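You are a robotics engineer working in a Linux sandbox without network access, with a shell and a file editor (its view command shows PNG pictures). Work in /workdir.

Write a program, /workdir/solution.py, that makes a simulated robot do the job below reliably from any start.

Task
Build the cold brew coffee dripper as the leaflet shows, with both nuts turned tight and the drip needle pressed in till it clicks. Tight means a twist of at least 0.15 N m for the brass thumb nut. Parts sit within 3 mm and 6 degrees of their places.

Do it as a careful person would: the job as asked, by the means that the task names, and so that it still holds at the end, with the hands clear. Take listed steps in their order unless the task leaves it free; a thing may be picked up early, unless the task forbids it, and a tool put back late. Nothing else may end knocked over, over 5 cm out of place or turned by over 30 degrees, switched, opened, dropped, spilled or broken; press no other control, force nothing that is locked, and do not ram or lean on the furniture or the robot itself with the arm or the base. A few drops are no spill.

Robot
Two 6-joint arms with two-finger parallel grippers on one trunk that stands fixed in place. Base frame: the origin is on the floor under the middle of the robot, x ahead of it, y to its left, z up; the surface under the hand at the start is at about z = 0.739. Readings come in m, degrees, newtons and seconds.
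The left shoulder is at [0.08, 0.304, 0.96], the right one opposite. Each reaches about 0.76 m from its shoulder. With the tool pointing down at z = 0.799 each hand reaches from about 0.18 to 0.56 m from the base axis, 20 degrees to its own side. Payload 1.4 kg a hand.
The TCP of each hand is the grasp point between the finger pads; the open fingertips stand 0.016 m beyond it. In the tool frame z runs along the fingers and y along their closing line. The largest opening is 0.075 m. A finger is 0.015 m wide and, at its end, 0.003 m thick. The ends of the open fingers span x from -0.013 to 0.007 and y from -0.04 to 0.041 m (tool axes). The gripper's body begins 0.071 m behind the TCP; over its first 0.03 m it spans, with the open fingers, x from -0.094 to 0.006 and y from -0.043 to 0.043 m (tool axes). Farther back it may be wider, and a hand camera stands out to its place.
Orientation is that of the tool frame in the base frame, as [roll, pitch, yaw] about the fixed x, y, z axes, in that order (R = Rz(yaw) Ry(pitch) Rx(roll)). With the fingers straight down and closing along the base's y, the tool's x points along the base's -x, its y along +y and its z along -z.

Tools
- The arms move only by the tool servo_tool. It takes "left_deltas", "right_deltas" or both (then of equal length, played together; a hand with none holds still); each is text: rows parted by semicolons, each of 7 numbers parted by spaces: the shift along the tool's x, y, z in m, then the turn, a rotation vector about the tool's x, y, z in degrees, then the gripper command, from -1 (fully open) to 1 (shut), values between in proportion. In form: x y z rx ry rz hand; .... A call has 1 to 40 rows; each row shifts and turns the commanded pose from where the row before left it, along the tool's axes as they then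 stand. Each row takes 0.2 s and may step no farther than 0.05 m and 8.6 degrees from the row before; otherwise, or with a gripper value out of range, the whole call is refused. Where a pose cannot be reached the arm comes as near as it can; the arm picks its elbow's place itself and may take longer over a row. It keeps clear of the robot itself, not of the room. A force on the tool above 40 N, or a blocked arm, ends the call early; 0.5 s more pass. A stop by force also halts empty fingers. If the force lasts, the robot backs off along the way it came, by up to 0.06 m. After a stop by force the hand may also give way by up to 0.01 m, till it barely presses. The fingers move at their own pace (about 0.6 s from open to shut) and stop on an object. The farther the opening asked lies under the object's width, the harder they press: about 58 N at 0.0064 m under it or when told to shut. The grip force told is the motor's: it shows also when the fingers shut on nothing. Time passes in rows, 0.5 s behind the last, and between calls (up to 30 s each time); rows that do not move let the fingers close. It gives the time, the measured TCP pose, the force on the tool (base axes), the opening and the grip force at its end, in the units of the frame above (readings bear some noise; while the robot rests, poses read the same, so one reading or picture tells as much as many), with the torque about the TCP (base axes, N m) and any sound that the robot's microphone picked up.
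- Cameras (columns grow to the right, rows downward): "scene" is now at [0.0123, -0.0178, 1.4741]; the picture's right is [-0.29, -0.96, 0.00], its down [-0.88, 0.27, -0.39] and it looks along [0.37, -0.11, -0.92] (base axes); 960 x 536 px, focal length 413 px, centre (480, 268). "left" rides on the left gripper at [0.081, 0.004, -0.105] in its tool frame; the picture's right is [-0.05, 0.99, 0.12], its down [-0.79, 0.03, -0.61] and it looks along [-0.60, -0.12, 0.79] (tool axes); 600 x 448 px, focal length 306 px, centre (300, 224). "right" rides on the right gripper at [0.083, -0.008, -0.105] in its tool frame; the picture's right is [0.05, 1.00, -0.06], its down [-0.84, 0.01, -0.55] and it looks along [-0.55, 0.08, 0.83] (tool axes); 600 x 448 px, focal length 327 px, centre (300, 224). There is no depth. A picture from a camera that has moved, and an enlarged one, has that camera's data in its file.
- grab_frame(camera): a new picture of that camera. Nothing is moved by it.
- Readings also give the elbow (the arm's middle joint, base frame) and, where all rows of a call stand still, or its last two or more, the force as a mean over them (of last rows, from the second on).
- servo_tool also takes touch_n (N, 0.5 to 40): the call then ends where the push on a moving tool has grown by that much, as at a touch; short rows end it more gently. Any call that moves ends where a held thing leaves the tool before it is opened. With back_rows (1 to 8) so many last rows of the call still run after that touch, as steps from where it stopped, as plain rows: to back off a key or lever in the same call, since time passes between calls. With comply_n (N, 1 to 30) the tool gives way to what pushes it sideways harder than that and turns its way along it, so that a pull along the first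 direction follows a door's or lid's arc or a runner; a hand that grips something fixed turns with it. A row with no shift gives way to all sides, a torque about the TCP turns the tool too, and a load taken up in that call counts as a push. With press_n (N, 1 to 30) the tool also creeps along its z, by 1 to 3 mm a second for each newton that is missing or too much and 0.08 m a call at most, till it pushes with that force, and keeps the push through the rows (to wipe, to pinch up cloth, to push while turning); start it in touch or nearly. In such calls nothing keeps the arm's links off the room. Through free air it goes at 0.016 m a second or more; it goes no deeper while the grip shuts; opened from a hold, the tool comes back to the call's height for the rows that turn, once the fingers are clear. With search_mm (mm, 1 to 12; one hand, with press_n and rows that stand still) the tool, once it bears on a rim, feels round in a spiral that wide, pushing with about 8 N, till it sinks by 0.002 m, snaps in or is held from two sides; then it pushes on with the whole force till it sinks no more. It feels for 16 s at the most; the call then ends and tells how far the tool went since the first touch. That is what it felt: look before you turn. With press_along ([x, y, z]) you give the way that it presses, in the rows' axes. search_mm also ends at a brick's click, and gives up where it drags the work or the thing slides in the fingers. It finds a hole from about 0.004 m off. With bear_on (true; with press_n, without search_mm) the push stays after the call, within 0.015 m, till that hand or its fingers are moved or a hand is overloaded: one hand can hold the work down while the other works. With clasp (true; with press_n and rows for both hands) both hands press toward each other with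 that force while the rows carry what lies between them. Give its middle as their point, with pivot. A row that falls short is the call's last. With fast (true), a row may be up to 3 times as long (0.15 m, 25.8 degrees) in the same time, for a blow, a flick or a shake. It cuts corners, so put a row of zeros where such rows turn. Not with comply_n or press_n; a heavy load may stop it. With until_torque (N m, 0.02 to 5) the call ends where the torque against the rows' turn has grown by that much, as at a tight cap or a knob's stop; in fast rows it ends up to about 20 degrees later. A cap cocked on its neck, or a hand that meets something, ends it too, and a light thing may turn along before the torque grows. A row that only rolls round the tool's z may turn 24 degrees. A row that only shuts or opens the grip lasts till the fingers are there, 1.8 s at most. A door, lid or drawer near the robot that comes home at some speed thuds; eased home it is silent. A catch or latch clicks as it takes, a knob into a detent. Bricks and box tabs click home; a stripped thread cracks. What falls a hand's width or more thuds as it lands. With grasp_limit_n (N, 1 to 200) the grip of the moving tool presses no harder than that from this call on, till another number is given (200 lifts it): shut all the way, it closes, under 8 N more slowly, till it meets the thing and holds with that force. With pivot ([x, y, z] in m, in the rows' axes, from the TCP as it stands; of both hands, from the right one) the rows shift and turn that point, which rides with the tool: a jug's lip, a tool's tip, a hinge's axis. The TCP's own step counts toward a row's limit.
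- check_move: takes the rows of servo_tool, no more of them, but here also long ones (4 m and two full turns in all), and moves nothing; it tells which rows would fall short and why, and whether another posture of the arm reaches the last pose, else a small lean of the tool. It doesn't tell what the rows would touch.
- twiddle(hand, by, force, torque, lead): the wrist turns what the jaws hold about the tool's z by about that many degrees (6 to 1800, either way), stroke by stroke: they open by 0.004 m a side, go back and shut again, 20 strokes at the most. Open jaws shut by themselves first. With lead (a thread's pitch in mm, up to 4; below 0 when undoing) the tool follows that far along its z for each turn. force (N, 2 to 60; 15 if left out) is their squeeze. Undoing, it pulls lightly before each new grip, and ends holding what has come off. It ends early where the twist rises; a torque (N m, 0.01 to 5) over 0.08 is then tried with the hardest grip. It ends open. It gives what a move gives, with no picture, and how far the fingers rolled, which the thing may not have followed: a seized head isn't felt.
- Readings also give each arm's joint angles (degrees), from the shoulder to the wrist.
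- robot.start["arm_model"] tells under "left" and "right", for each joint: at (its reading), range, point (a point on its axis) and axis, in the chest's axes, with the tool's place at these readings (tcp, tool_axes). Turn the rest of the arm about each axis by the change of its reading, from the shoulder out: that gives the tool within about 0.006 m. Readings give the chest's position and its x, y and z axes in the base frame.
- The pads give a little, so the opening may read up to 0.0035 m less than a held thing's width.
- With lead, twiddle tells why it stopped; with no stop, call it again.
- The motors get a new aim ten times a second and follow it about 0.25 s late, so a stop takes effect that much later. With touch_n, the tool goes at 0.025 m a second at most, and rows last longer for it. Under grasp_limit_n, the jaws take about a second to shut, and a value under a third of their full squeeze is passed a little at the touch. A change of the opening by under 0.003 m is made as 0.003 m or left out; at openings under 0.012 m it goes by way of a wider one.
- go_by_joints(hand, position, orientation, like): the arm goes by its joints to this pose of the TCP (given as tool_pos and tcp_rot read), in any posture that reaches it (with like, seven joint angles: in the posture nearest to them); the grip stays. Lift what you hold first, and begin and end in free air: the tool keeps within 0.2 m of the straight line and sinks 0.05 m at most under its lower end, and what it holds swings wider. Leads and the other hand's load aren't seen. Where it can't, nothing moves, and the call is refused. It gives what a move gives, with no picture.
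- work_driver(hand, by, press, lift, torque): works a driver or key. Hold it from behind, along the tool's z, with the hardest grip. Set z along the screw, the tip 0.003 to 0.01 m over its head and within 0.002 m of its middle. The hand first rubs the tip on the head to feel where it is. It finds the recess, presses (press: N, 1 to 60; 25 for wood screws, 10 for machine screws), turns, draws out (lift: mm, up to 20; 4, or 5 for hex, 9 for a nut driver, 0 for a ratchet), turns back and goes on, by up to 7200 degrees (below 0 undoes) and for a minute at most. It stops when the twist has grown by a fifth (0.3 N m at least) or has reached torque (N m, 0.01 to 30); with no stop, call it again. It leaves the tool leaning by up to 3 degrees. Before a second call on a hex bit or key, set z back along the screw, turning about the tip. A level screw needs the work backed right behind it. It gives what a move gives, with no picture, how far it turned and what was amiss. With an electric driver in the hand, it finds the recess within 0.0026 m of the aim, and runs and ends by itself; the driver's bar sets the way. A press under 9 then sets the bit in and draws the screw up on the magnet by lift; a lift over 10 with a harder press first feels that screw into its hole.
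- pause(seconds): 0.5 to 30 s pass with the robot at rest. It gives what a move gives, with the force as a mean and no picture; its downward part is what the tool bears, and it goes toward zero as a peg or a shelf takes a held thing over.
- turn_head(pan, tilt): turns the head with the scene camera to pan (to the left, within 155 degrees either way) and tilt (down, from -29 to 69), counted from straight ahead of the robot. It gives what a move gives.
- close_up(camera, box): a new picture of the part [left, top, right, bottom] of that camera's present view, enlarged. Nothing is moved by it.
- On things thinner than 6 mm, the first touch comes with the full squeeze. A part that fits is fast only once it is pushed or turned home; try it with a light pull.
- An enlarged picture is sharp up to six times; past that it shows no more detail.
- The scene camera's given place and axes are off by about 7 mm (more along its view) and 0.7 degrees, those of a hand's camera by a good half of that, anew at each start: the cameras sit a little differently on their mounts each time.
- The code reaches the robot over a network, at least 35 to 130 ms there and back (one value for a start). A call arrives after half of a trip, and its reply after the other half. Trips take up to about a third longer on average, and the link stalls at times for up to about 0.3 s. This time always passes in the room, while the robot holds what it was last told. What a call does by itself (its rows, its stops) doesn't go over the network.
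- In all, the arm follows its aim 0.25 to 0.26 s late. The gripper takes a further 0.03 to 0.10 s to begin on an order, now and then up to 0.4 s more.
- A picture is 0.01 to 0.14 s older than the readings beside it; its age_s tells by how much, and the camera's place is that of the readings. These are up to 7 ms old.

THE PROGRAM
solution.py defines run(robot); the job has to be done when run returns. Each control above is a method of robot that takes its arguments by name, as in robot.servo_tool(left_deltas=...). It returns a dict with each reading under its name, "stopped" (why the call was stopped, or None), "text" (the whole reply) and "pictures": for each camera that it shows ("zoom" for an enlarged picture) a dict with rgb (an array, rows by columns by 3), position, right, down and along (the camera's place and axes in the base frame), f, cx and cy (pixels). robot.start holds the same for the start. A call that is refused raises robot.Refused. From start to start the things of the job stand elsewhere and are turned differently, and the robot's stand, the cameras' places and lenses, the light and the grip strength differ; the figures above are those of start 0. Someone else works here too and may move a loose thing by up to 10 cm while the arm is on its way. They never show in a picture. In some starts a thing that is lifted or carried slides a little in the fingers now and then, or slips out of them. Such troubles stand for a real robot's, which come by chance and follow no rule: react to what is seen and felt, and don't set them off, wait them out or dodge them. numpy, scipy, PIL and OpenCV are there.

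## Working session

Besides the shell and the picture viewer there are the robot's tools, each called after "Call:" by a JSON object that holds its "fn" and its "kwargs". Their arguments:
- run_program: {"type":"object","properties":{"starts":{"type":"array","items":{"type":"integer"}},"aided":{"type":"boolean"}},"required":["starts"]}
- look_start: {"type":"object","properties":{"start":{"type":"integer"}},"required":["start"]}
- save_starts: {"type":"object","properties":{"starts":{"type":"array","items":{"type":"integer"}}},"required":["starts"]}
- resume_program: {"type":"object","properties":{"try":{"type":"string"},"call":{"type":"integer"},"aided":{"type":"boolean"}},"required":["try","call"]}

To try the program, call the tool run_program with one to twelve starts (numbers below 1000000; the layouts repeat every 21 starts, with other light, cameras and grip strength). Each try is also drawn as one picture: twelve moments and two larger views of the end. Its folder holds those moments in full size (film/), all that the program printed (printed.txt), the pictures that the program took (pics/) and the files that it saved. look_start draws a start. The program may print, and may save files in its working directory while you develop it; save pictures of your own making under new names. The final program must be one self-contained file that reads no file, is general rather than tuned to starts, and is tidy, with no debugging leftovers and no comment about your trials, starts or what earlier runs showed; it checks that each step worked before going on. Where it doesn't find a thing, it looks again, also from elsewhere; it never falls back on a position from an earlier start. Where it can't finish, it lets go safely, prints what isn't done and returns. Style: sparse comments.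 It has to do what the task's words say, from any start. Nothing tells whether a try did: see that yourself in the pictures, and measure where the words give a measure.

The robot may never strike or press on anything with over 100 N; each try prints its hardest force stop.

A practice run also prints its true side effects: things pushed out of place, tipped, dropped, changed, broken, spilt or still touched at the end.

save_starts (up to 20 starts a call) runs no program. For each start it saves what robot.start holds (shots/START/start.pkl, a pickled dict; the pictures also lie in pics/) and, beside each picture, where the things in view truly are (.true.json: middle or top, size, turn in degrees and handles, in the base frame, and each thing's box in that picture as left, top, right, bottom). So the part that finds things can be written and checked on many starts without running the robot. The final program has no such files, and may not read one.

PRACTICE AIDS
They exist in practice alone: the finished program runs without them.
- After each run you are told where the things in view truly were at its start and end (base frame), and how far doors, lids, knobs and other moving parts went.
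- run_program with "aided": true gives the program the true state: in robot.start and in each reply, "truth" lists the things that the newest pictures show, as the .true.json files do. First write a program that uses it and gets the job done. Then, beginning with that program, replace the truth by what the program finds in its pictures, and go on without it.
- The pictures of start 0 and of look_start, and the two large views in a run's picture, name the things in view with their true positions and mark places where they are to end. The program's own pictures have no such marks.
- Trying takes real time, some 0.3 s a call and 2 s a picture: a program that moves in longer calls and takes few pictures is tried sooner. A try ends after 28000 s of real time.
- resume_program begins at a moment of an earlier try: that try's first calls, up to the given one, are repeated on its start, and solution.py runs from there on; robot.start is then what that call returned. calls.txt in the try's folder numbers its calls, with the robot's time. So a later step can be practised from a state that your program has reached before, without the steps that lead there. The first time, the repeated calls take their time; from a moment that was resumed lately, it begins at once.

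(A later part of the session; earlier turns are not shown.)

```bash
cd /workdir && cat src/i_sight.py src/j_choose.py
```

```text
from h_arm import *


# ---------------------------------------------------------------- looking

LOOKOUTS = np.array([(4, 7, 91, 81, 0, -9), (-8, -10, 107, 66, -12, -35), (-22, 49, 27, 72, 0, 0), (-46, 1, 97, 78, 3, 41)])


class Observer:
    """Keeps the world's belief in step with what the cameras show."""

    def __init__(self, robot):
        self.robot, self.world = robot, World(robot.start, Arm)
        self.arms = list(self.world.arms.values())
        self.views = {name: Picture(data, name) for name, data in robot.start['pictures'].items()}
        self.heard, self.setbacks = '', 0
        for arm in self.arms:
            arm.connect(self.call)

    def call(self, tool, **arguments):
        try:
            reply = getattr(self.robot, tool)(**arguments)
        except self.robot.Refused as refusal:
            raise Setback(f'the robot refused {tool}: {refusal}') from refusal
        self.heard += str(reply.get('heard', ''))
        if 'left_tool_pos' in reply:
            for arm in self.arms:
                arm.take_readings(reply)
        if tool == 'servo_tool' and (reply['stopped'] or 'out of reach' in reply['text']):
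            for arm in self.arms:
                arm.berth += 5 * MM * (f'{arm.name} hand out of reach' in reply['text'])
                arm.stay()
            raise Stopped(reply['stopped'] or 'the arm fell short')
        return reply

    def whole(self, camera):
        self.raw = self.call('grab_frame', camera=camera)['pictures'][camera]
        self.views[camera] = Picture(self.raw, camera)
        return self.views[camera]

    def close_up(self, camera, points):
        """An enlarged picture of these points."""
        view, arm = self.views[camera], self.world.arms.get(camera)
        P = apply(inv(arm.pose() @ arm.mount if arm else self.world.camera(view)), points)
        uv = np.clip(view.project(P), 0, view.size)
        half = view.size / 2 * np.clip(np.max((np.ptp(uv, axis=0) + 30) / view.size), 0.4 if arm else 0.2, 1)
        if half[0] > 0.42 * view.size[0]:
            return self.whole(camera)
        middle = np.clip((uv.min(0) + uv.max(0)) / 2, half, view.size - half)
        box = [float(value) for value in (*(middle - half), *(middle + half))]
        return Picture(self.call('close_up', camera=camera, box=box)['pictures']['zoom'], camera)

    def mosaic(self):
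        """The whole table, from enlarged parts of the scene camera's view."""
        view = self.whole('scene')
        near = view.project(apply(inv(view.told), (0.16, 0, self.world.table)))[1]
        half, tiles = view.size / 6, []
        for row in (1, 2.85):
            for column in (-1.88, 0, 1.88):
                middle = np.clip((view.size[0] / 2 + column * half[0], near - row * half[1]), half, view.size - half)
                box = [float(value) for value in (*(middle - half), *(middle + half))]
                tiles.append(self.call('close_up', camera='scene', box=box)['pictures']['zoom'])
        return Picture(stitch(self.raw, tiles), 'scene')

    def pictures(self, arm, points):
        """Close-ups from the arm's camera and, unless the points are hidden from it, from the scene camera."""
        scene = self.views['scene']
        seen = unhidden(apply(inv(self.world.camera(scene)), evenly(points, 60)), self.world.blockers(scene, self.world.things))
        return [self.close_up(camera, points) for camera in (arm.name, 'scene')[:1 + (seen.mean() > 0.1)]]

    def sight(self, pictures, things, *doubts, least=0.55, toll=0.03):
        """Fits the things to the pictures; each doubt tells how far some things may have shifted."""
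        world, tried = self.world, []
        before = world.belief.P.copy()
        for k, doubt in enumerate(({}, *doubts)):
            world.belief.P = before.copy()
            for thing, sigma in doubt.items():
                thing.loosen(sigma)
            fit = world.fit(pictures, things)
            expected = 8 + sum(len(t.support) * CLARITY.get(things[t.index].kind, 1) for t in fit.traces)
            tried.append((np.prod(fit.support()) / expected - toll * k, fit, world.belief.P))
            if tried[-1][0] > 0.74 - 0.08 * k and fit.x @ fit.x < 12 + 20 * k:
                break
        mark, fit, world.belief.P = max(tried, key=lambda row: row[0])
        import dev; dev.sighted(self, pictures, things, tried, fit)  # DEV
        if mark < least - 0.03 * min(self.setbacks, 5):
            world.belief.P = before
            return False
        world.accept(fit)
        return True

    def go(self, arm, goal, opening=None):
        """Takes the arm to a posture, round whatever is in the way."""
        gap = arm.gap if opening is None else max(arm.gap, opening)
        load = np.zeros((0, 4))
        if arm.load:
            load = with_radii(apply(inv(arm.pose()) @ arm.load.place(), evenly(arm.load.shape.skin, 90)), 1 * MM)
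        path = Room(self.world, arm).route(arm.aim, goal, gap, load)
        if path is None:
            raise Setback('there is no free way for the arm')
        arm.opening = arm.opening if opening is None else opening
        arm.travel(path)

    def park(self, *arms):
        for arm in arms:
            if np.abs(arm.aim - arm.parked).max() > 0.2:
                self.go(arm, arm.parked, None if arm.load else OPEN)

    def look_around(self, arm, stray=0):
        """Looks over the table from several postures, which also tells the arm's joint errors."""
        world, side = self.world, SIDE[arm.name]
        for q in LOOKOUTS * (side, 1, 1, 1, 1, side):
            q = (q + world.rng.normal(0, stray, 6) * (1, 0, 0, 0, 0, 1) - world.rng.uniform(0, stray) * np.eye(6)[3]) * DEG
            if arm.leeway(q) < 0 or Room(world, arm).clearance(q, OPEN) < 0.025:
                continue
            self.go(arm, q)
            picture = self.whole(arm.name)
            back = inv(world.camera(picture))
            seen = [t for t in world.known() if t.kind not in (*FITTINGS, *GLASS) and picture.shows(apply(back, t.middle), 25)]
            seen = sorted(seen, key=lambda t: -t.shape.reach / norm(apply(back, t.middle)))[:8]
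            if seen:
                self.sight([picture], seen, {}, {})
            if len(world.known()) < len(world.things):
                Finder(world, picture).find_lost()
        self.park(arm)

    def survey(self):
        world = self.world
        for arm in self.arms:
            world.fit_fingers(self.views[arm.name])
            arm.travel([arm.aim, arm.parked])
        self.call('turn_head', pan=0, tilt=56)
        self.call('pause', seconds=0.5)
        finder = Finder(world, self.mosaic())
        finder.find_lost()
        for arm in self.arms:
            self.look_around(arm)
        finder.find_lost(lenient=True)
        unseen = [t for t in world.things if t.lost and t.kind not in FITTINGS]
        for thing in unseen:
            thing.lose()
        if unseen:
            self.search()
        world.belief.loosen(SCALE, 0.008)

    def search(self):
        """Looks over the table from the head and, while a part is missing, with the hands' cameras."""
        def missing():
            return {t.kind for t in self.world.things if t.lost and t.astray}

        self.park(*self.arms)
        finder = Finder(self.world, self.mosaic())
        finder.review()
        for arm in self.arms:
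            if missing() and not arm.load:
                self.look_around(arm, min(6 * self.setbacks + 4, 22))
        finder.find_lost(lenient=True, kinds=missing())
from i_sight import *


# ---------------------------------------------------------------- choosing what to move where

LIFT, PLAY = 0.016, 0.6 * MM
RATTLED = spread(0.6, 0.2, 0.25, 0.7)
SLENDER = ('long', 'needle')


def costs_of(grasps):
    return np.array([g.cost for g in grasps])


def outward(p):
    return bearing('left' if p[1] > 0 else 'right', p)


class Tower:
    """The posts and what they carry. Each storey can tip, shear and twist in the play of its posts."""

    STOREYS = (('long', 26, 145), ('short', 155, 225))

    def __init__(self, base):
        self.base, self.belief = base, base.world.belief

    @property
    def parts(self):
        parts = [t for t in self.base.world.things if t.parent is self.base and t.kind not in ('cup', 'beaker', 'funnel')]
        return sorted(parts, key=lambda t: -t.local[2, 3])

    @property
    def top_shelf(self):
        return next(t for t in self.parts if t.kind == 'shelf')

    @property
    def leans(self):
        return any(norm(self.belief.x[t.own[:2]]) > 6 * MM for t in self.parts if t.kind == 'shelf')

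    def loosen(self, sigma):
        for posts, foot, top in self.STOREYS:
            ways = np.zeros((3, len(self.belief.x)))
            for part in self.parts:
                x, _, z = part.local[:3, 3] / MM
                if part.kind == posts:
                    moves = [(0, foot - z, 0, 1, 0, 0), (z - foot, 0, 0, 0, 1, 0), (0, 0, 0, x / (foot - top), 0, 0.5)]
                elif z > top - 20:
                    moves = [(0, foot - z, 0, 1, 0, 0), (top - foot, 0, 0, 0, 0, 0), (0, x, 0, 0, 0, 1)]
                else:
                    continue
                ways[:, part.own] = moves * np.repeat((MM, 1), 3) @ np.kron(np.eye(2), part.local[:3, :3])
            self.belief.P += (ways.T * np.square(sigma)) @ ways

    def knit(self, part, mate, step):
        """Takes in that two parts stay together where the one fits the other."""
        joint = np.array([(step.x or mate.local[0, 3] / MM * (len(step.on) == 2)), 0, step.z + step.snug / 2]) * MM

        def miss(x):
            point = apply(self.base.place(x), joint)
            return np.subtract(*[apply(t.pose(x) @ inv(t.nominal(x)), point) if t.parent else point for t in (part, mate)])[:2] / PLAY

        min(part, mate, key=lambda t: t.shape.reach).loosen(RATTLED * max(0.2, norm(miss(self.belief.x)) - 1.5))
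        self.belief.impose(miss, np.r_[part.own, mate.own])

    def straighten(self):
        for part in self.parts:
            self.belief.fade(part.own, spread(0.5, 0.2, 0.2, 1))
        self.loosen(np.full(3, 0.4 * DEG))


class Planner(Observer):
    def __init__(self, robot):
        super().__init__(robot)
        self.base, self.built = self.world.one('base'), []
        self.tower = Tower(self.base)

    @property
    def step(self):
        return STEPS[len(self.built)]

    def mates_of(self, step):
        return [self.built[k] for k in step.on] or [self.base]

    @property
    def mates(self):
        return self.mates_of(self.step)

    @property
    def seat(self):
        """Where the part of this step belongs, going by the parts that take it."""
        step, mates = self.step, self.mates
        T = self.base.pose() @ frame(np.array([step.x, 0, step.z]) * MM * self.world.scale)
        if step.on:
            tops = [apply(t.place(), UP * t.shape.height) for t in mates]
            T[:2, 3] = np.mean(tops, 0)[:2]
            if len(mates) == 2:
                T[:3, :3] = rz(np.arctan2(*(tops[1] - tops[0])[1::-1]))
            elif step.kind == 'short':
                T[:3, :3] = rz(yaw_of(mates[0].pose()))
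        return T

    @property
    def headroom(self):
        return (self.step.entry * self.world.scale + 14) * MM

    def offset(self, thing):
        """How far the part is from the seat, in mm at nominal size."""
        return (thing.position - self.seat[:3, 3]) / MM / self.world.scale

    def grasps(self, thing, T, rise, home=False, without=(), **how):
        return [Grasps(Room(self.world, arm, [thing, *without], alone=True), thing, T, rise, home, **how) for arm in self.arms]

    def takings(self, thing, **how):
        rise = self.headroom if thing.parent else {'long': 0.024, 'needle': 0.026}.get(thing.kind, LIFT)
        return self.grasps(thing, thing.pose(), rise, **how)

    def free_spots(self, thing, radius, elbow_room):
        """Places on the table, the handiest first."""
        world = self.world
        grid = grid_over([(0.26, -0.56), (0.54, 0.56)], 0.035) + UP * world.table
        free = Room(world, self.arms[0], [thing], alone=True).gaps(with_radii(grid + UP * 0.012, 0.0), 0.2)
        free = np.minimum(free, world.inside_table(grid)) - radius
        appeal = np.minimum(free, elbow_room) - 0.15 * np.linalg.norm(grid[:, :2] - (0.38, 0), axis=1) - (free < 0.012)
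        while appeal.max() > -0.5:
            spot = grid[np.argmax(appeal)]
            appeal[np.linalg.norm(grid - spot, axis=1) < 0.08] = -1
            yield spot

    def stands(self, thing, elbow_room=0.06):
        """Poses in which a part stands firmly on the table."""
        stances = [] if thing.kind in SLENDER else turns(frame(), SYMMETRY.get(thing.kind, 0.1), 46 * DEG)
        return islice((shifted(T, p) for p in self.free_spots(thing, thing.shape.radius, elbow_room) for T in stances), 12)

    def beds(self, thing):
        """Poses in which a part can be laid on its side; one that is upside down is left to tip the last bit by itself."""
        short = thing.pose()[2, 2] < -0.8
        for stance in toppled(thing.kind, self.world.scale)[:1]:
            stance = raised(stance, 2 * MM * short) @ frame(R=ry(10 * DEG * short))
            for p in islice(self.free_spots(thing, thing.shape.reach, 0.06), 3):
                yield from (shifted(T, p) for T in turns(frame(R=rz(outward(p))) @ stance, 2 * np.pi, 61 * DEG))

    def on_edge(self, thing, T):
        """The part tipped away from the robot, but only so far that it rocks back to T when let go."""
        shape, a = thing.shape, outward(T[:3, 3])
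        foot = np.max(shape.corners[shape.corners[:, 2] < SLACK] @ T[:3, :3].T @ heading(a))
        edge, tip = T[:3, 3] + foot * heading(a), min(np.arctan(foot / shape.skin[:, 2].mean()) / 2, 24 * DEG)
        return swung(T, rot(tip * heading(a + np.pi / 2)), edge)

    def stops(self, thing):
        """The grasps at the seat and at places on the way, each with what it costs to go on from there."""
        leavings = self.grasps(thing, self.seat, self.headroom, True)
        through = costs_of(leavings)
        yield leavings, 0
        for T in (*self.stands(thing), *(self.beds(thing) if thing.fallen else ())):
            ways = [self.grasps(thing, T, LIFT)]
            onward = np.min(costs_of(ways[0]) + through) + 2
            if thing.fallen and T[2, 2] > 0.5:
                ways.append(self.grasps(thing, self.on_edge(thing, T), LIFT))
            for leavings in ways:
                through = np.minimum(through, costs_of(leavings) + onward)
                yield leavings, onward

    def plan(self, takings, stops):
        """The cheapest way to bring one of the things to one of the stops: the thing and its two grasps."""
        best, enough = (np.inf,), min(g.cost.min() for pair in takings.values() for g in pair)
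        for rank, (leavings, onward) in enumerate(stops if np.isfinite(enough) else ()):
            for thing in takings:
                for taking, leaving in zip(takings[thing], leavings):
                    whim = self.world.rng.uniform(0, 1.5 * max(0, self.setbacks - 1), len(taking.cost))
                    cost = taking.cost + leaving.cost + onward + whim
                    k = np.argmin(cost)
                    if cost[k] < best[0]:
                        best = (cost[k], thing, taking.best[k], leaving.best[k])
            enough += 1 if rank else 6 + min(12, *(g.cost.min() for g in leavings))
            if best[0] <= enough:
                break
        note('plan', list(takings)[0].kind, best[0], *([best[2].arm.name, (best[2].arm.posture(best[2].tool) / DEG).round(), 'lean', np.arccos(-best[2].tool[2, 2]) / DEG, np.arccos(-best[3].tool[2, 2]) / DEG, 'home' if best[3].home else best[3].part[:3, 2:].T.ravel()] if len(best) > 1 else []))  # DEV
        return best[1:]

    def plan_pinch(self, thing):
        """A plan to bring a hollow part nearer by its rim, which reaches farther than a grasp across it."""
        if thing.kind not in HOLLOW:
            return ()
        pinches, room = rim_pinches(thing.kind, self.world.scale), Room(self.world, self.arms[0], [thing], alone=True)
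        takings, holds = self.takings(thing, holds=pinches, width=RIM), np.array([squared(T) for T in pinches])
        for taking, (k, hold) in product(takings, enumerate(holds)):
            tipped = apply(taking.best[k].tool @ inv(hold), thing.shape.skin * self.world.scale)
            taking.cost[k] += 0 if room.gaps(with_radii(tipped, 3 * MM)).min() > 0 else np.inf
        return self.plan({thing: takings}, ((self.grasps(thing, T, LIFT, holds=holds, width=RIM), 0) for T in self.stands(thing)))

    def plan_shift(self, thing):
        """A plan to move a toppled part to a handier place, held wherever the fingers can get at it."""
        if not thing.fallen:
            return ()
        places = [(leavings[0].pose, onward) for leavings, onward in self.stops(thing) if 0 < onward < np.inf]
        for width, holds in odd_holds(thing.kind, self.world.scale):
            grasps = partial(self.grasps, thing, rise=LIFT, holds=holds, width=width)
            plan = self.plan({thing: grasps(thing.pose())}, ((grasps(T), onward) for T, onward in places))
            if plan:
                return plan
        return ()

    def plan_room(self, thing):
        """A plan to set aside a part that keeps the hands from this one or from its seat."""
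        def cost(without):
            rest = costs_of(self.grasps(thing, self.seat, self.headroom, True, without)).min() if walled_in else through
            return np.min(costs_of(self.takings(thing, without=without)) + rest)

        through = np.min([costs_of(leavings) + onward for leavings, onward in self.stops(thing)], 0)
        walled_in = np.isinf(through.min())
        spot = self.seat[:3, 3] if walled_in else thing.middle
        others = [t for t in self.world.loose() if t.kind not in (*FITTINGS, *SLENDER) and t is not thing]
        others = sorted(others, key=lambda t: norm((t.middle - spot)[:2]) - t.shape.height / 2)[:5]
        for count in (1, 2, 3):
            groups = {group: cost(group) for group in combinations(others, count)}
            for other in dict.fromkeys(t for group in sorted(groups, key=groups.get) if groups[group] < 50 for t in group):
                plan = self.plan({other: self.takings(other)}, ((self.grasps(other, T, LIFT), 0) for T in self.stands(other, 0.13)))
                if plan:
                    return plan
        return ()

    def plan_drag(self, thing, count=5000):
        """An arm, the pose in which its shut fingers bear on a low part, and the way along which they draw it."""
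        world, rng, skin = self.world, self.world.rng, apply(thing.place(), thing.shape.skin)
        found = [(np.inf,)]
        for arm in self.arms if thing.fallen or thing.shape.height < 1.4 * thing.shape.radius else ():
            room, out = Room(world, arm, [thing], alone=True), bearing(arm.name, thing.middle)
            axes = tool_axes(rng.normal(out, 0.3, count), rng.uniform(0, 1.2, count)) @ rz(rng.integers(-1, 2, count) * np.pi / 2)
            tools = frame(rng.choice(skin, count) + rng.normal(0, 5 * MM, (count, 3)), axes) @ frame(-TIPS)
            tools = tools[arm.leeway(arm.posture(raised(tools, 0.02))) > 2 * DEG]
            tools = tools[arm.leeway(arm.posture(tools)) > 2 * DEG]

            def depth(poses):
                return -room.only(thing, thing.pose()).gaps(moved_balls(poses, hand_balls(0))).min(-1, initial=1)

            tools = tools[np.maximum(depth(raised(tools, 4 * MM)), depth(raised(tools, 12 * MM))) < 0][:500]
            for way in 0.045 * rz(out + np.arange(12) * np.pi / 6)[..., 0]:
                free = [room.gaps(with_radii(skin + t * way, 0.0)).min() for t in (0, 0.3, 0.6, 1)]
                if min(free[1:]) < min(free[0] - MM, 0) or world.inside_table(thing.middle + way) < 0.08:
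                    continue
                bite = np.minimum([depth(shifted(tools, t * way)) for t in (0.1, 0.17)], 5 * MM).mean(0)
                q = arm.posture(np.array([shifted(tools[bite > 2.5 * MM], t * way) for t in (0, 0.5, 1)]))
                usable = np.all((arm.leeway(q) > 2 * DEG) & (room.clearance(q, 0) > 3 * MM), 0)
                remote = abs(norm((thing.middle + way - shoulder(arm.name))[:2]) - 0.36) - min(free[-1], 0.025)
                found += [(remote - 8 * b, arm, T, way) for b, T in zip(bite[bite > 2.5 * MM][usable], arm.tool(q[0, usable]))]
        note('drag', thing.kind, len(found))  # DEV
        return min(found, key=lambda row: row[0])[1:]

    def plan_righting(self):
        """A part and a grasp by which a free hand can bring the leaning tower upright."""
        parts = self.tower.parts
        for thing in [t for t in parts if t in self.built and t.kind not in ('filter', 'nut', 'needle')]:
            takings = self.grasps(thing, thing.pose(), 0)
            for arm, taking in zip(self.arms, takings):
                taking.cost += np.inf if arm.load else 0
            plan = self.plan({thing: takings}, [(self.grasps(thing, thing.nominal(), 0, without=parts), 0)])
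            if plan:
                return plan[:2]
        return ()

    def plan_leaving(self, arm, reluctance):
        """How the held part can be left as it now sits in the fingers: in its seat, or else on the table."""
        thing, room = arm.load, Room(self.world, arm, alone=True)
        as_held = partial(Grasps, room, thing, holds=np.array([inv(thing.pose()) @ arm.pose()]), width=arm.gap + MM)
        ways = [(6 + k / 2, as_held(T, LIFT)) for k, T in enumerate(self.stands(thing))]
        ways += [(14, as_held(self.on_edge(thing, T), LIFT)) for T in self.stands(thing)]
        ways += [(18, as_held(T, LIFT)) for T in self.beds(thing)]
        if thing.kind == self.step.kind and not self.base.lost:
            ways.append((reluctance + 20 * self.tower.leans, as_held(self.seat, self.headroom, True)))
        if not any(np.isfinite(grasps.cost[0]) for _, grasps in ways):
            raise Setback(f'there is no way to put the {thing.kind} down')
        extra, grasps = min(ways, key=lambda way: way[0] + way[1].cost[0])
        note('leaving', thing.kind, extra + grasps.cost[0], grasps.best[0].home)  # DEV
        return grasps.best[0]
```

```bash
cd /workdir && cat src/e_world.py src/dev.py
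```

```text
from d_fit import *


# ---------------------------------------------------------------- what is believed about the robot and the things

def spread(aside, up, tilt, turn):
    """Standard deviations of a pose, from mm and degrees."""
    return np.array([aside * MM, aside * MM, up * MM, tilt * DEG, tilt * DEG, turn * DEG])


class Belief:
    """One Gaussian over everything that is known only roughly."""

    def __init__(self):
        self.x, self.P = np.zeros(0), np.zeros((0, 0))

    def add(self, sigma, mean=0.0):
        k = len(self.x) + np.arange(len(sigma))
        self.x, self.P = np.r_[self.x, np.zeros(len(k)) + mean], np.pad(self.P, (0, len(k)))
        self.loosen(k, sigma)
        return k

    def loosen(self, k, sigma):
        self.P[k, k] += np.square(sigma)

    def fade(self, k, sigma, keep=0.0):
        self.x[k] *= keep
        self.P[k] *= keep
        self.P[:, k] *= keep
        self.loosen(k, np.sqrt(1 - keep ** 2) * sigma)

    def factor(self, k):
        """L such that x + L z, with z of unit variance, has the right spread in the entries k."""
        k = k[np.diag(self.P)[k] > 1e-14]
        sigma = np.sqrt(np.diag(self.P)[k])
        gain, axes = np.linalg.eigh(self.P[np.ix_(k, k)] / np.outer(sigma, sigma))
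        live = gain > 1e-8
        return self.P[:, k] / sigma @ axes[:, live] / np.sqrt(gain[live])

    def update(self, L, z, covariance):
        self.x = self.x + L @ z
        P = self.P - L @ (np.eye(len(z)) - covariance) @ L.T
        self.P = (P + P.T) / 2

    def slopes(self, function, L):
        return (np.array([function(self.x + 0.01 * way) for way in L.T]) - function(self.x)) * 100

    def impose(self, misses, entries):
        """Takes in that misses(x), which depends on these entries, is zero with unit variance."""
        L = self.factor(entries)
        slopes = self.slopes(misses, L)
        covariance = np.linalg.inv(np.eye(len(slopes)) + slopes @ slopes.T)
        self.update(L, -covariance @ slopes @ misses(self.x), covariance)

    def tie(self, k, function, entries):
        """Has the so far independent entries k change as function(x), which depends on these other entries, does."""
        L = self.factor(entries)
        self.P -= L @ L.T
        L[k] = self.slopes(function, L).T
        self.P += L @ L.T


class Limb:
    """An arm's readings and how its true pose differs from them."""

    PLAY = np.array([0.1, 0.1, 0.1, 0.14, 0.12, 0.15]) * DEG
    BACKLASH = np.array([0.11, 0.05, 0.05, 0.05, 0.07, 0.06]) * DEG
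    berth = 8 * MM

    def __init__(self, belief, name, start):
        self.belief, self.name = belief, name
        self.footing = belief.add(np.array([40, 6, 8, 0.3, 0.6, 1]) * spread(1, 1, 1, 1), (0, 0, 0, 0, -1.2 * DEG, 0))
        self.offsets = belief.add(np.array([1, 0.8, 1, 4.2, 3, 3]) * DEG)
        self.sag = belief.add(np.array([0, 0.6, 1.3, 2.5, 2, 0]) * DEG, np.array([0, 1.2, -0.6, 7, 13, 0]) * DEG)
        self.play = belief.add(self.PLAY)
        self.entries = np.r_[self.footing, self.offsets, self.sag, self.play]
        self.q, self.slack = None, np.zeros(6)
        self.take_readings(start)
        belief.impose(lambda x: self.error_ahead(x).ravel() / (2 * MM), self.entries)
        self.mount = inv(self.read) @ Picture(start['pictures'][name]).told

    def take_readings(self, reply):
        self.told = [reply[self.name + key] for key in ('_tool_pos', '_tcp_rot', '_joint angles')]
        roll, pitch, yaw = np.radians(self.told[1])
        self.read = frame(self.told[0], rz(yaw) @ ry(pitch) @ rx(roll))
        self.gap, self.squeeze = (float(reply[self.name + key]) for key in ('_finger_gap', '_grip_force'))
        self.force, self.torque = (np.array(reply[self.name + key], float) for key in ('_contact_force', '_ft_torque'))
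        q = inverse(self.name, self.read)
        if self.q is not None:
            moved = np.abs(q - self.q).sum()
            self.belief.fade(self.play, self.PLAY, np.exp(-moved / 2 - min(0.2, 30 * moved)))
            self.slack = np.clip(self.slack - (q - self.q), -self.BACKLASH, self.BACKLASH)
        self.q, self.levers = q, self.levers_at(q)

    def levers_at(self, q):
        """For these readings, the lever of the hand's weight on each joint and how the joints make up for the footing."""
        T, points, axes = chain(self.name, q + self.belief.x[self.offsets])
        weight = (T @ (-0.044, 0, -0.11, 1))[..., None, :3]
        J = np.concatenate([np.cross(axes, shoulder(self.name) - points), axes], -1)
        return np.cross(weight - points, axes)[..., 2], np.linalg.solve(J @ np.swapaxes(J, -1, -2) + 1e-4 * np.eye(6), J)

    def error(self, levers, x=None):
        x = self.belief.x if x is None else x
        footing = levers[1] @ x[self.footing]
        footing /= np.maximum(1, np.linalg.norm(footing, axis=-1, keepdims=True) / 0.2)
        return x[self.offsets] + x[self.play] + x[self.sag] * levers[0] + footing + self.slack

    def error_ahead(self, x):
        """How far the TCP is misread straight ahead of the shoulder, where the readings are calibrated."""
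        T = frame([(ahead, shoulder(self.name)[1], z) for ahead in (0.3, 0.4) for z in (0.78, 0.96)], TOOL_DOWN)
        q = self.posture(T)
        return (self.tool(q + self.error(self.levers_at(q), x)) - T)[:, :3, 3]

    def angles(self, x=None):
        return self.q + self.error(self.levers, x)

    def pose(self, x=None):
        return self.tool(self.angles(x))

    def tool(self, q):
        return forward(self.name, q)

    def posture(self, T):
        return inverse(self.name, T)

    def angles_to_read(self, q, rounds=5):
        read = q - self.belief.x[self.offsets]
        for _ in range(rounds):
            read = q - self.error(self.levers_at(np.maximum(read, JOINT_LOW + 3 * DEG)))
        return read

    def leeway(self, q):
        return np.minimum(leeway(self.angles_to_read(q, 1)), leeway(q, 2 * DEG))

    def self_gap(self, q):
        """How much nearer the robot, which goes by its readings, lets the hand come to the trunk and the upper arm."""
        T, points, _ = chain(self.name, self.angles_to_read(q, 1))
        lift, elbow = points[..., 1, :], points[..., 2, :]
        limb = np.concatenate([np.linspace(lift - 0.06 * UP, lift, 3), np.linspace(lift, elbow, 12)])
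        balls = moved_balls(T, np.vstack([hand_balls(round(OPEN / MM)), self.camera_balls]))
        gaps, near = np.ones(balls.shape[:-1]), balls[..., 0] < 0.23
        gaps[near] = TRUNK.distance(balls[near][:, :3]) - balls[near][:, 3]
        return np.minimum(gaps.min(-1), np.linalg.norm(limb - balls[..., -1, :3], axis=-1).min(0) - 0.052) - self.berth

    def way(self, a, b):
        return norm((a - b) * (0.4, 0.35, 0.3, 0.15, 0.15, 0.1))

    def subdivide(self, path, step, turn):
        """Postures along a joint path, at most this far apart at the tool."""
        postures = [path[:1]]
        for a, b in zip(path, path[1:]):
            T = forward(self.name, np.linspace(a, b, 9))
            strides = np.max([gap_between(A, B) for A, B in zip(T, T[1:])], 0) / (step, turn)
            postures.append(np.linspace(a, b, 2 + int(8 * strides.max()))[1:])
        return np.vstack(postures)

    def balls(self, q=None, gap=None, load=np.zeros((0, 4))):
        T, points, axes = chain(self.name, self.angles() if q is None else q)
        gap = self.gap if gap is None else gap
        carried = np.vstack([hand_balls(round(gap / MM)), self.camera_balls, load])
        return np.concatenate([moved_balls(T, carried), link_balls(points, axes)], -2)

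    @cached_property
    def camera_balls(self):
        return camera_balls(self.mount)

    def blockers(self, own_camera):
        T = self.pose()
        shapes = [(FINGERS[side], T @ frame((0, side * self.gap / 2, 0))) for side in FINGERS] + [(CARRIAGE, T)]
        if not own_camera:
            shapes.append((Shape(Balls(self.balls()[len(hand_balls(0)) - 5:] + (0, 0, 0, 0.004))), np.eye(4)))
        return shapes


class Thing:
    """Lies on the table, rests on another thing or is held by an arm, unless it is lost."""

    def __init__(self, world, kind):
        self.world, self.kind, self.shape = world, kind, SHAPES[kind]
        self.own = world.belief.add(np.zeros(6))
        self.parent = self.local = self.last = None
        self.pivot, self.astray = np.eye(4), False

    def lose(self):
        self.last = self.last if self.lost else self.pose()
        self.parent, self.local, self.astray = None, None, True

    @property
    def lost(self):
        return self.local is None or (isinstance(self.parent, Thing) and self.parent.lost)

    def put(self, parent, local, sigma, pivot=np.eye(4)):
        """On another thing, local is given at nominal size. The spread applies about the pivot."""
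        self.parent, self.local, self.pivot = parent, local, pivot
        self.world.belief.fade(self.own, sigma)

    def lay(self, T, sigma):
        """Has it lie by itself at this pose; the spread applies in level axes."""
        self.put(None, raised(T, -self.world.table), sigma, frame(self.shape.middle * (T[2, 2] < 0.5), T[:3, :3].T))

    def loosen(self, sigma):
        self.world.belief.loosen(self.own, sigma)

    def nominal(self, x=None):
        x = self.world.belief.x if x is None else x
        local = self.local
        if isinstance(self.parent, Thing):
            local = frame(local[:3, 3] * x[SCALE], local[:3, :3])
        return (self.parent.pose(x) if self.parent else frame((0, 0, x[TABLE]))) @ local

    def pose(self, x=None):
        x = self.world.belief.x if x is None else x
        return self.nominal(x) @ self.pivot @ twist(x[self.own]) @ inv(self.pivot)

    def place(self, x=None):
        """Like pose, with the size in it."""
        return self.pose(x) @ scaled(self.world.size_of(self.kind, x))

    def is_under(self, p):
        return self.shape.distance(apply(inv(self.pose()), [p]) * (1, 1, 0))[0] < 5 * MM

    @property
    def entries(self):
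        return np.r_[self.own, self.parent.entries if self.parent else TABLE]

    @property
    def position(self):
        return self.pose()[:3, 3]

    @property
    def middle(self):
        return apply(self.place(), self.shape.middle)

    @property
    def corners(self):
        return apply(self.place(), self.shape.corners)

    @property
    def fallen(self):
        return tilt_of(self.pose()) > 50 * DEG

    @property
    def held(self):
        return isinstance(self.parent, Limb)


SCALE, TABLE = 0, 1
KINDS = ['base', 'cup', 'beaker', 'funnel', 'long', 'long', 'shelf', 'shelf', 'amber', 'filter', 'dish', 'short',
         'short', 'nut', 'nut', 'flask', 'needle', 'lid', 'rack', 'rest', 'leaflet']
FITTINGS = ('rack', 'rest', 'leaflet')
JITTER = spread(0.15, 0.3, 0.01, 0.05)


class World:
    def __init__(self, start, limb=Limb):
        self.belief = Belief()
        self.belief.add([0.05], 1.0)
        self.belief.add([0.008], 0.741)
        self.mounts = {'scene': self.belief.add(spread(4.5, 10, 0.45, 0.45))}
        self.mounts.update({name: self.belief.add(spread(2.5, 5.6, 0.25, 0.25)) for name in SIDE})
        self.arms = {name: limb(self.belief, name, start) for name in SIDE}
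        self.things = [Thing(self, kind) for kind in KINDS]
        self.rng = np.random.default_rng(0)
        self.table_edges, self.own_sizes = None, {'leaflet': 1.0, 'rest': 1.0}

    def inside_table(self, P):
        return -np.max(P[..., :2] @ self.table_edges[:, :2].T + self.table_edges[:, 2], -1)

    @property
    def scale(self):
        return self.belief.x[SCALE]

    @property
    def table(self):
        return self.belief.x[TABLE]

    def size_of(self, kind, x=None):
        return self.own_sizes.get(kind, (self.belief.x if x is None else x)[SCALE])

    def all(self, *kinds):
        return [t for t in self.things if t.kind in kinds]

    def one(self, kind):
        return self.all(kind)[0]

    def known(self, but=()):
        return [t for t in self.things if not t.lost and t not in but]

    def loose(self):
        return [t for t in self.known() if t.parent is None]

    def camera(self, picture, x=None):
        x = self.belief.x if x is None else x
        T = picture.told @ twist(x[self.mounts[picture.camera]])
        arm = self.arms.get(picture.camera)
        return arm.pose(x) @ inv(arm.read) @ T if arm else T

    def bearing_on(self, picture):
        """The entries of the belief that bear on all that a picture shows."""
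        arm = self.arms.get(picture.camera)
        return np.array([SCALE, TABLE, *self.mounts[picture.camera], *(arm.entries if arm else ())])

    def blockers(self, picture, but=(), x=None):
        """Whatever can hide something, each with the transform from the camera to it."""
        C, present = self.camera(picture, x), self.camera(picture)
        body = [(PLINTH, np.eye(4))] + [pair for arm in self.arms.values() for pair in arm.blockers(arm.name == picture.camera)]
        return [(t.shape, np.linalg.inv(t.place(x)) @ C) for t in self.known(but)] + [(s, inv(T) @ present) for s, T in body]

    def fit(self, pictures, things):
        """Fits the things to the pictures; the belief stays as it is till the fit is accepted."""
        entries = [t.entries for t in things] + [self.bearing_on(p) for p in pictures]
        L = self.belief.factor(np.unique(np.concatenate(entries)))
        mean, count = self.belief.x.copy(), L.shape[1]

        def model(z):
            x = mean + L @ z[:count]
            places = np.array([t.place(x) for t in things]) @ scaled(1 + 0.003 * z[count])
            jitters = z[count + 1:].reshape(-1, 6) * JITTER
            return np.array([inv(self.camera(p, x) @ twist(j)) @ places for p, j in zip(pictures, jitters)])

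        views = [(p, self.blockers(p, things)) for p in pictures]
        fit = Fit(views, [t.shape for t in things], model, count + 1 + 6 * len(pictures))
        fit.factor = L
        fit.search(self.rng)
        fit.views = [(p, self.blockers(p, things, self.outcome(fit))) for p in pictures]
        fit.retrace()
        return fit.refine()

    def outcome(self, fit):
        return self.belief.x + fit.factor @ fit.x[:fit.factor.shape[1]]

    def accept(self, fit):
        count = fit.factor.shape[1]
        self.belief.update(fit.factor, fit.x[:count], np.linalg.inv(fit.information)[:count, :count])

    def fit_fingers(self, picture):
        """Finds how a hand's camera sits from the fingers in its picture."""
        arm, mount = self.arms[picture.camera], self.mounts[picture.camera]
        L, mean = self.belief.factor(mount), self.belief.x.copy()

        def model(z):
            seat = inv(arm.read) @ picture.told @ twist((mean + L @ z[:6])[mount])
            return np.array([[inv(seat @ twist(z[6:] * spread(0.3, 0.3, 0.1, 0.1)))]])

        fits = [Fit([(picture, [])], [finger_outline(arm.name, arm.gap)], model, 12).search(self.rng).refine((3, 2, 1.5, 1))
                for _ in range(2)]
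        fit = max(fits, key=Fit.support)
        fit.factor = L
        if fit.support()[0] > 0.6:
            self.accept(fit)
            arm.mount = inv(arm.read) @ picture.told @ twist(self.belief.x[mount])
            return True
        return False
import sys, time, os, pickle, re, numpy as np, cv2
np.set_printoptions(precision=2,suppress=True,linewidth=220)
TIME={};LIMIT=3000;BEAT=time.time();OUT=None;REC=None;N=0;STOP=99;T0=time.time()
def note(*a):
    global OUT
    if OUT is None: OUT=open('say.txt','w')
    print('%d/%.0f/%.0f'%(REC.n,REC.t,time.time()-T0) if REC else '',*[('%.3g'%x if isinstance(x,float) else re.sub(r'\[ +','[',re.sub(' +',' ',str(x))) if isinstance(x,np.ndarray) else x) for x in a],file=OUT,flush=True)
class Done(BaseException): pass
def watchdog():
    import faulthandler
    while time.time()-BEAT<240 and time.time()-T0<LIMIT: time.sleep(2)
    faulthandler.dump_traceback(open('hang.txt','w'));os._exit(3)
class Rec:
    def __init__(s, robot):
        global REC
        s._r=robot; s.start=robot.start; s.Refused=robot.Refused; s.n=0; s.t=robot.start.get('time_s',0); s.f=open('log.pkl','wb'); s.last=robot.start;REC=s;s.truth={}
        s._put('start',{},robot.start)
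        import threading;threading.Thread(target=watchdog,daemon=True).start()
    def _put(s,name,kw,r):
        global BEAT;BEAT=time.time()
        d={k:v for k,v in r.items() if k!='pictures'};d['real']=time.time()-T0;d['took']=dict(TIME)
        d['pictures']={c:{k:v for k,v in p.items() if k!='rgb'} for c,p in r['pictures'].items()}
        pickle.dump((s.n,name,kw,d),s.f); s.f.flush()
        if r.get('truth'): s.truth=r['truth']
    def __getattr__(s,name):
        def call(**kw):
            t0=time.time();r=getattr(s._r,name)(**kw);TIME[name]=TIME.get(name,0)+time.time()-t0;s.n+=1; s._put(name,kw,r);s.t=r.get('time_s',s.t)
            if 'left_tool_pos' in r: s.last=r
            if r.get('stopped'): note('STOP',r['stopped'][:110])
            for l in r['text'].splitlines():
                if re.search('sound|heard|click|thud|crack',l): note('SOUND',l[:150])
            return r
        return call
def sighted(job,pictures,things,tried,fit):
    global N
    w=job.world;x=w.outcome(fit);t=things[0];N+=1
    arm=w.arms.get(pictures[0].camera)
    from a_geom import inv,apply
    rel=lambda x: t.pose(x)[:3,3]-(arm.pose(x)[:3,3] if arm else 0)
    note('    sight#%d'%N,','.join(t.kind for t in things),' '.join('%.2f'%r[0] for r in tried),' '.join('%.2f/%d'%fit.support(view=v) for v in range(len(pictures))),'z2 %.0f'%(fit.x@fit.x),'d',(rel(x)-rel(w.belief.x))*1000)
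    ims=[]
    for v,p in enumerate(pictures):
        im=p.rgb.copy()
        for tr in fit.traces:
            if tr.view==v:
                for u,s in zip(tr.uv,tr.support): cv2.circle(im,tuple((u*8).round().astype(int).tolist()),6,(0,255,0) if s>.4 else (255,0,0),-1,cv2.LINE_AA,3)
        ims.append(cv2.resize(im,None,fx=448/im.shape[0],fy=448/im.shape[0],interpolation=cv2.INTER_AREA))
    os.makedirs('ov',exist_ok=True);cv2.imwrite('ov_%03d.jpg'%N,np.hstack(ims)[...,::-1])
def checkpoint(job):
    r=job.robot;job.robot=None
    for v in job.views.values():
        for k in ('tones','hues','pyramid'): v.__dict__.pop(k,None)
    import gzip
    keep={k:v.rgb for k,v in job.views.items()};raw=job.raw;job.raw=None
    for v in job.views.values(): v.rgb=None
    pickle.dump(job,gzip.open('state_%d.pkl'%REC.n,'wb',1));job.robot=r;job.raw=raw
    for k,v in job.views.items(): v.rgb=keep[k]
    note('== checkpoint',len(job.built),'s %.4f table %.4f real %.0f'%(job.world.scale,job.world.table,time.time()-T0),'cpu %.0f'%time.process_time(),{k:round(v) for k,v in TIME.items()})
    truth(job)
    if len(job.built)>=STOP: raise Done
def truth(job):
    T=REC.truth if REC else [];b=[t for t in T if 'base' in t['name']]
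    if b:
        b=b[0];s=b['size'][0]/.2;a=np.radians(b['yaw']);R=np.array([[np.cos(a),np.sin(a)],[-np.sin(a),np.cos(a)]])
        note('   truth s %.3f'%s,b['centre'],b['yaw'],*['%s %s %s t%.0f%s;'%(t['name'].split()[-1],(d*1000/s).round(),((np.array(t['foot_top_z'])-b['foot_top_z'][0])*1000/s).round(1),t.get('tilt',0),' y%.0f'%((t['yaw']-b['yaw']+45)%90-45) if 'post' in t['name'] or 'shelf' in t['name'] else '') for t in T[::-1] if t is not b and np.all(np.abs(d:=R@(np.array(t['centre'])-b['centre'])[:2])<(.1,.06))])
def restore(f,robot=None):
    import gzip
    job=pickle.load(gzip.open(f,'rb'));job.robot=robot
    from c_shapes import SHAPES
    for t in job.world.things: t.shape=SHAPES[t.kind]
    for a in job.world.arms.values(): a.levers=a.levers_at(a.q)
    import j_choose;job.tower=j_choose.Tower(job.base)
    if REC: REC.n=int(f.split('_')[-1][:-4])
    return job
def final(job):
    note('== final',len(job.built),'real %.0f'%(time.time()-T0),'cpu %.0f'%time.process_time(),{k:round(v) for k,v in TIME.items()})
    if REC and not job.base.lost:
        import numpy as np
        p=job.close_up('scene',np.vstack([t.corners for t in [job.base]+job.built]));cv2.imwrite('final.jpg',p.rgb[...,::-1]);truth(job)

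def setback(job):
    if REC and job.setbacks>=7: final(job);raise Done
```

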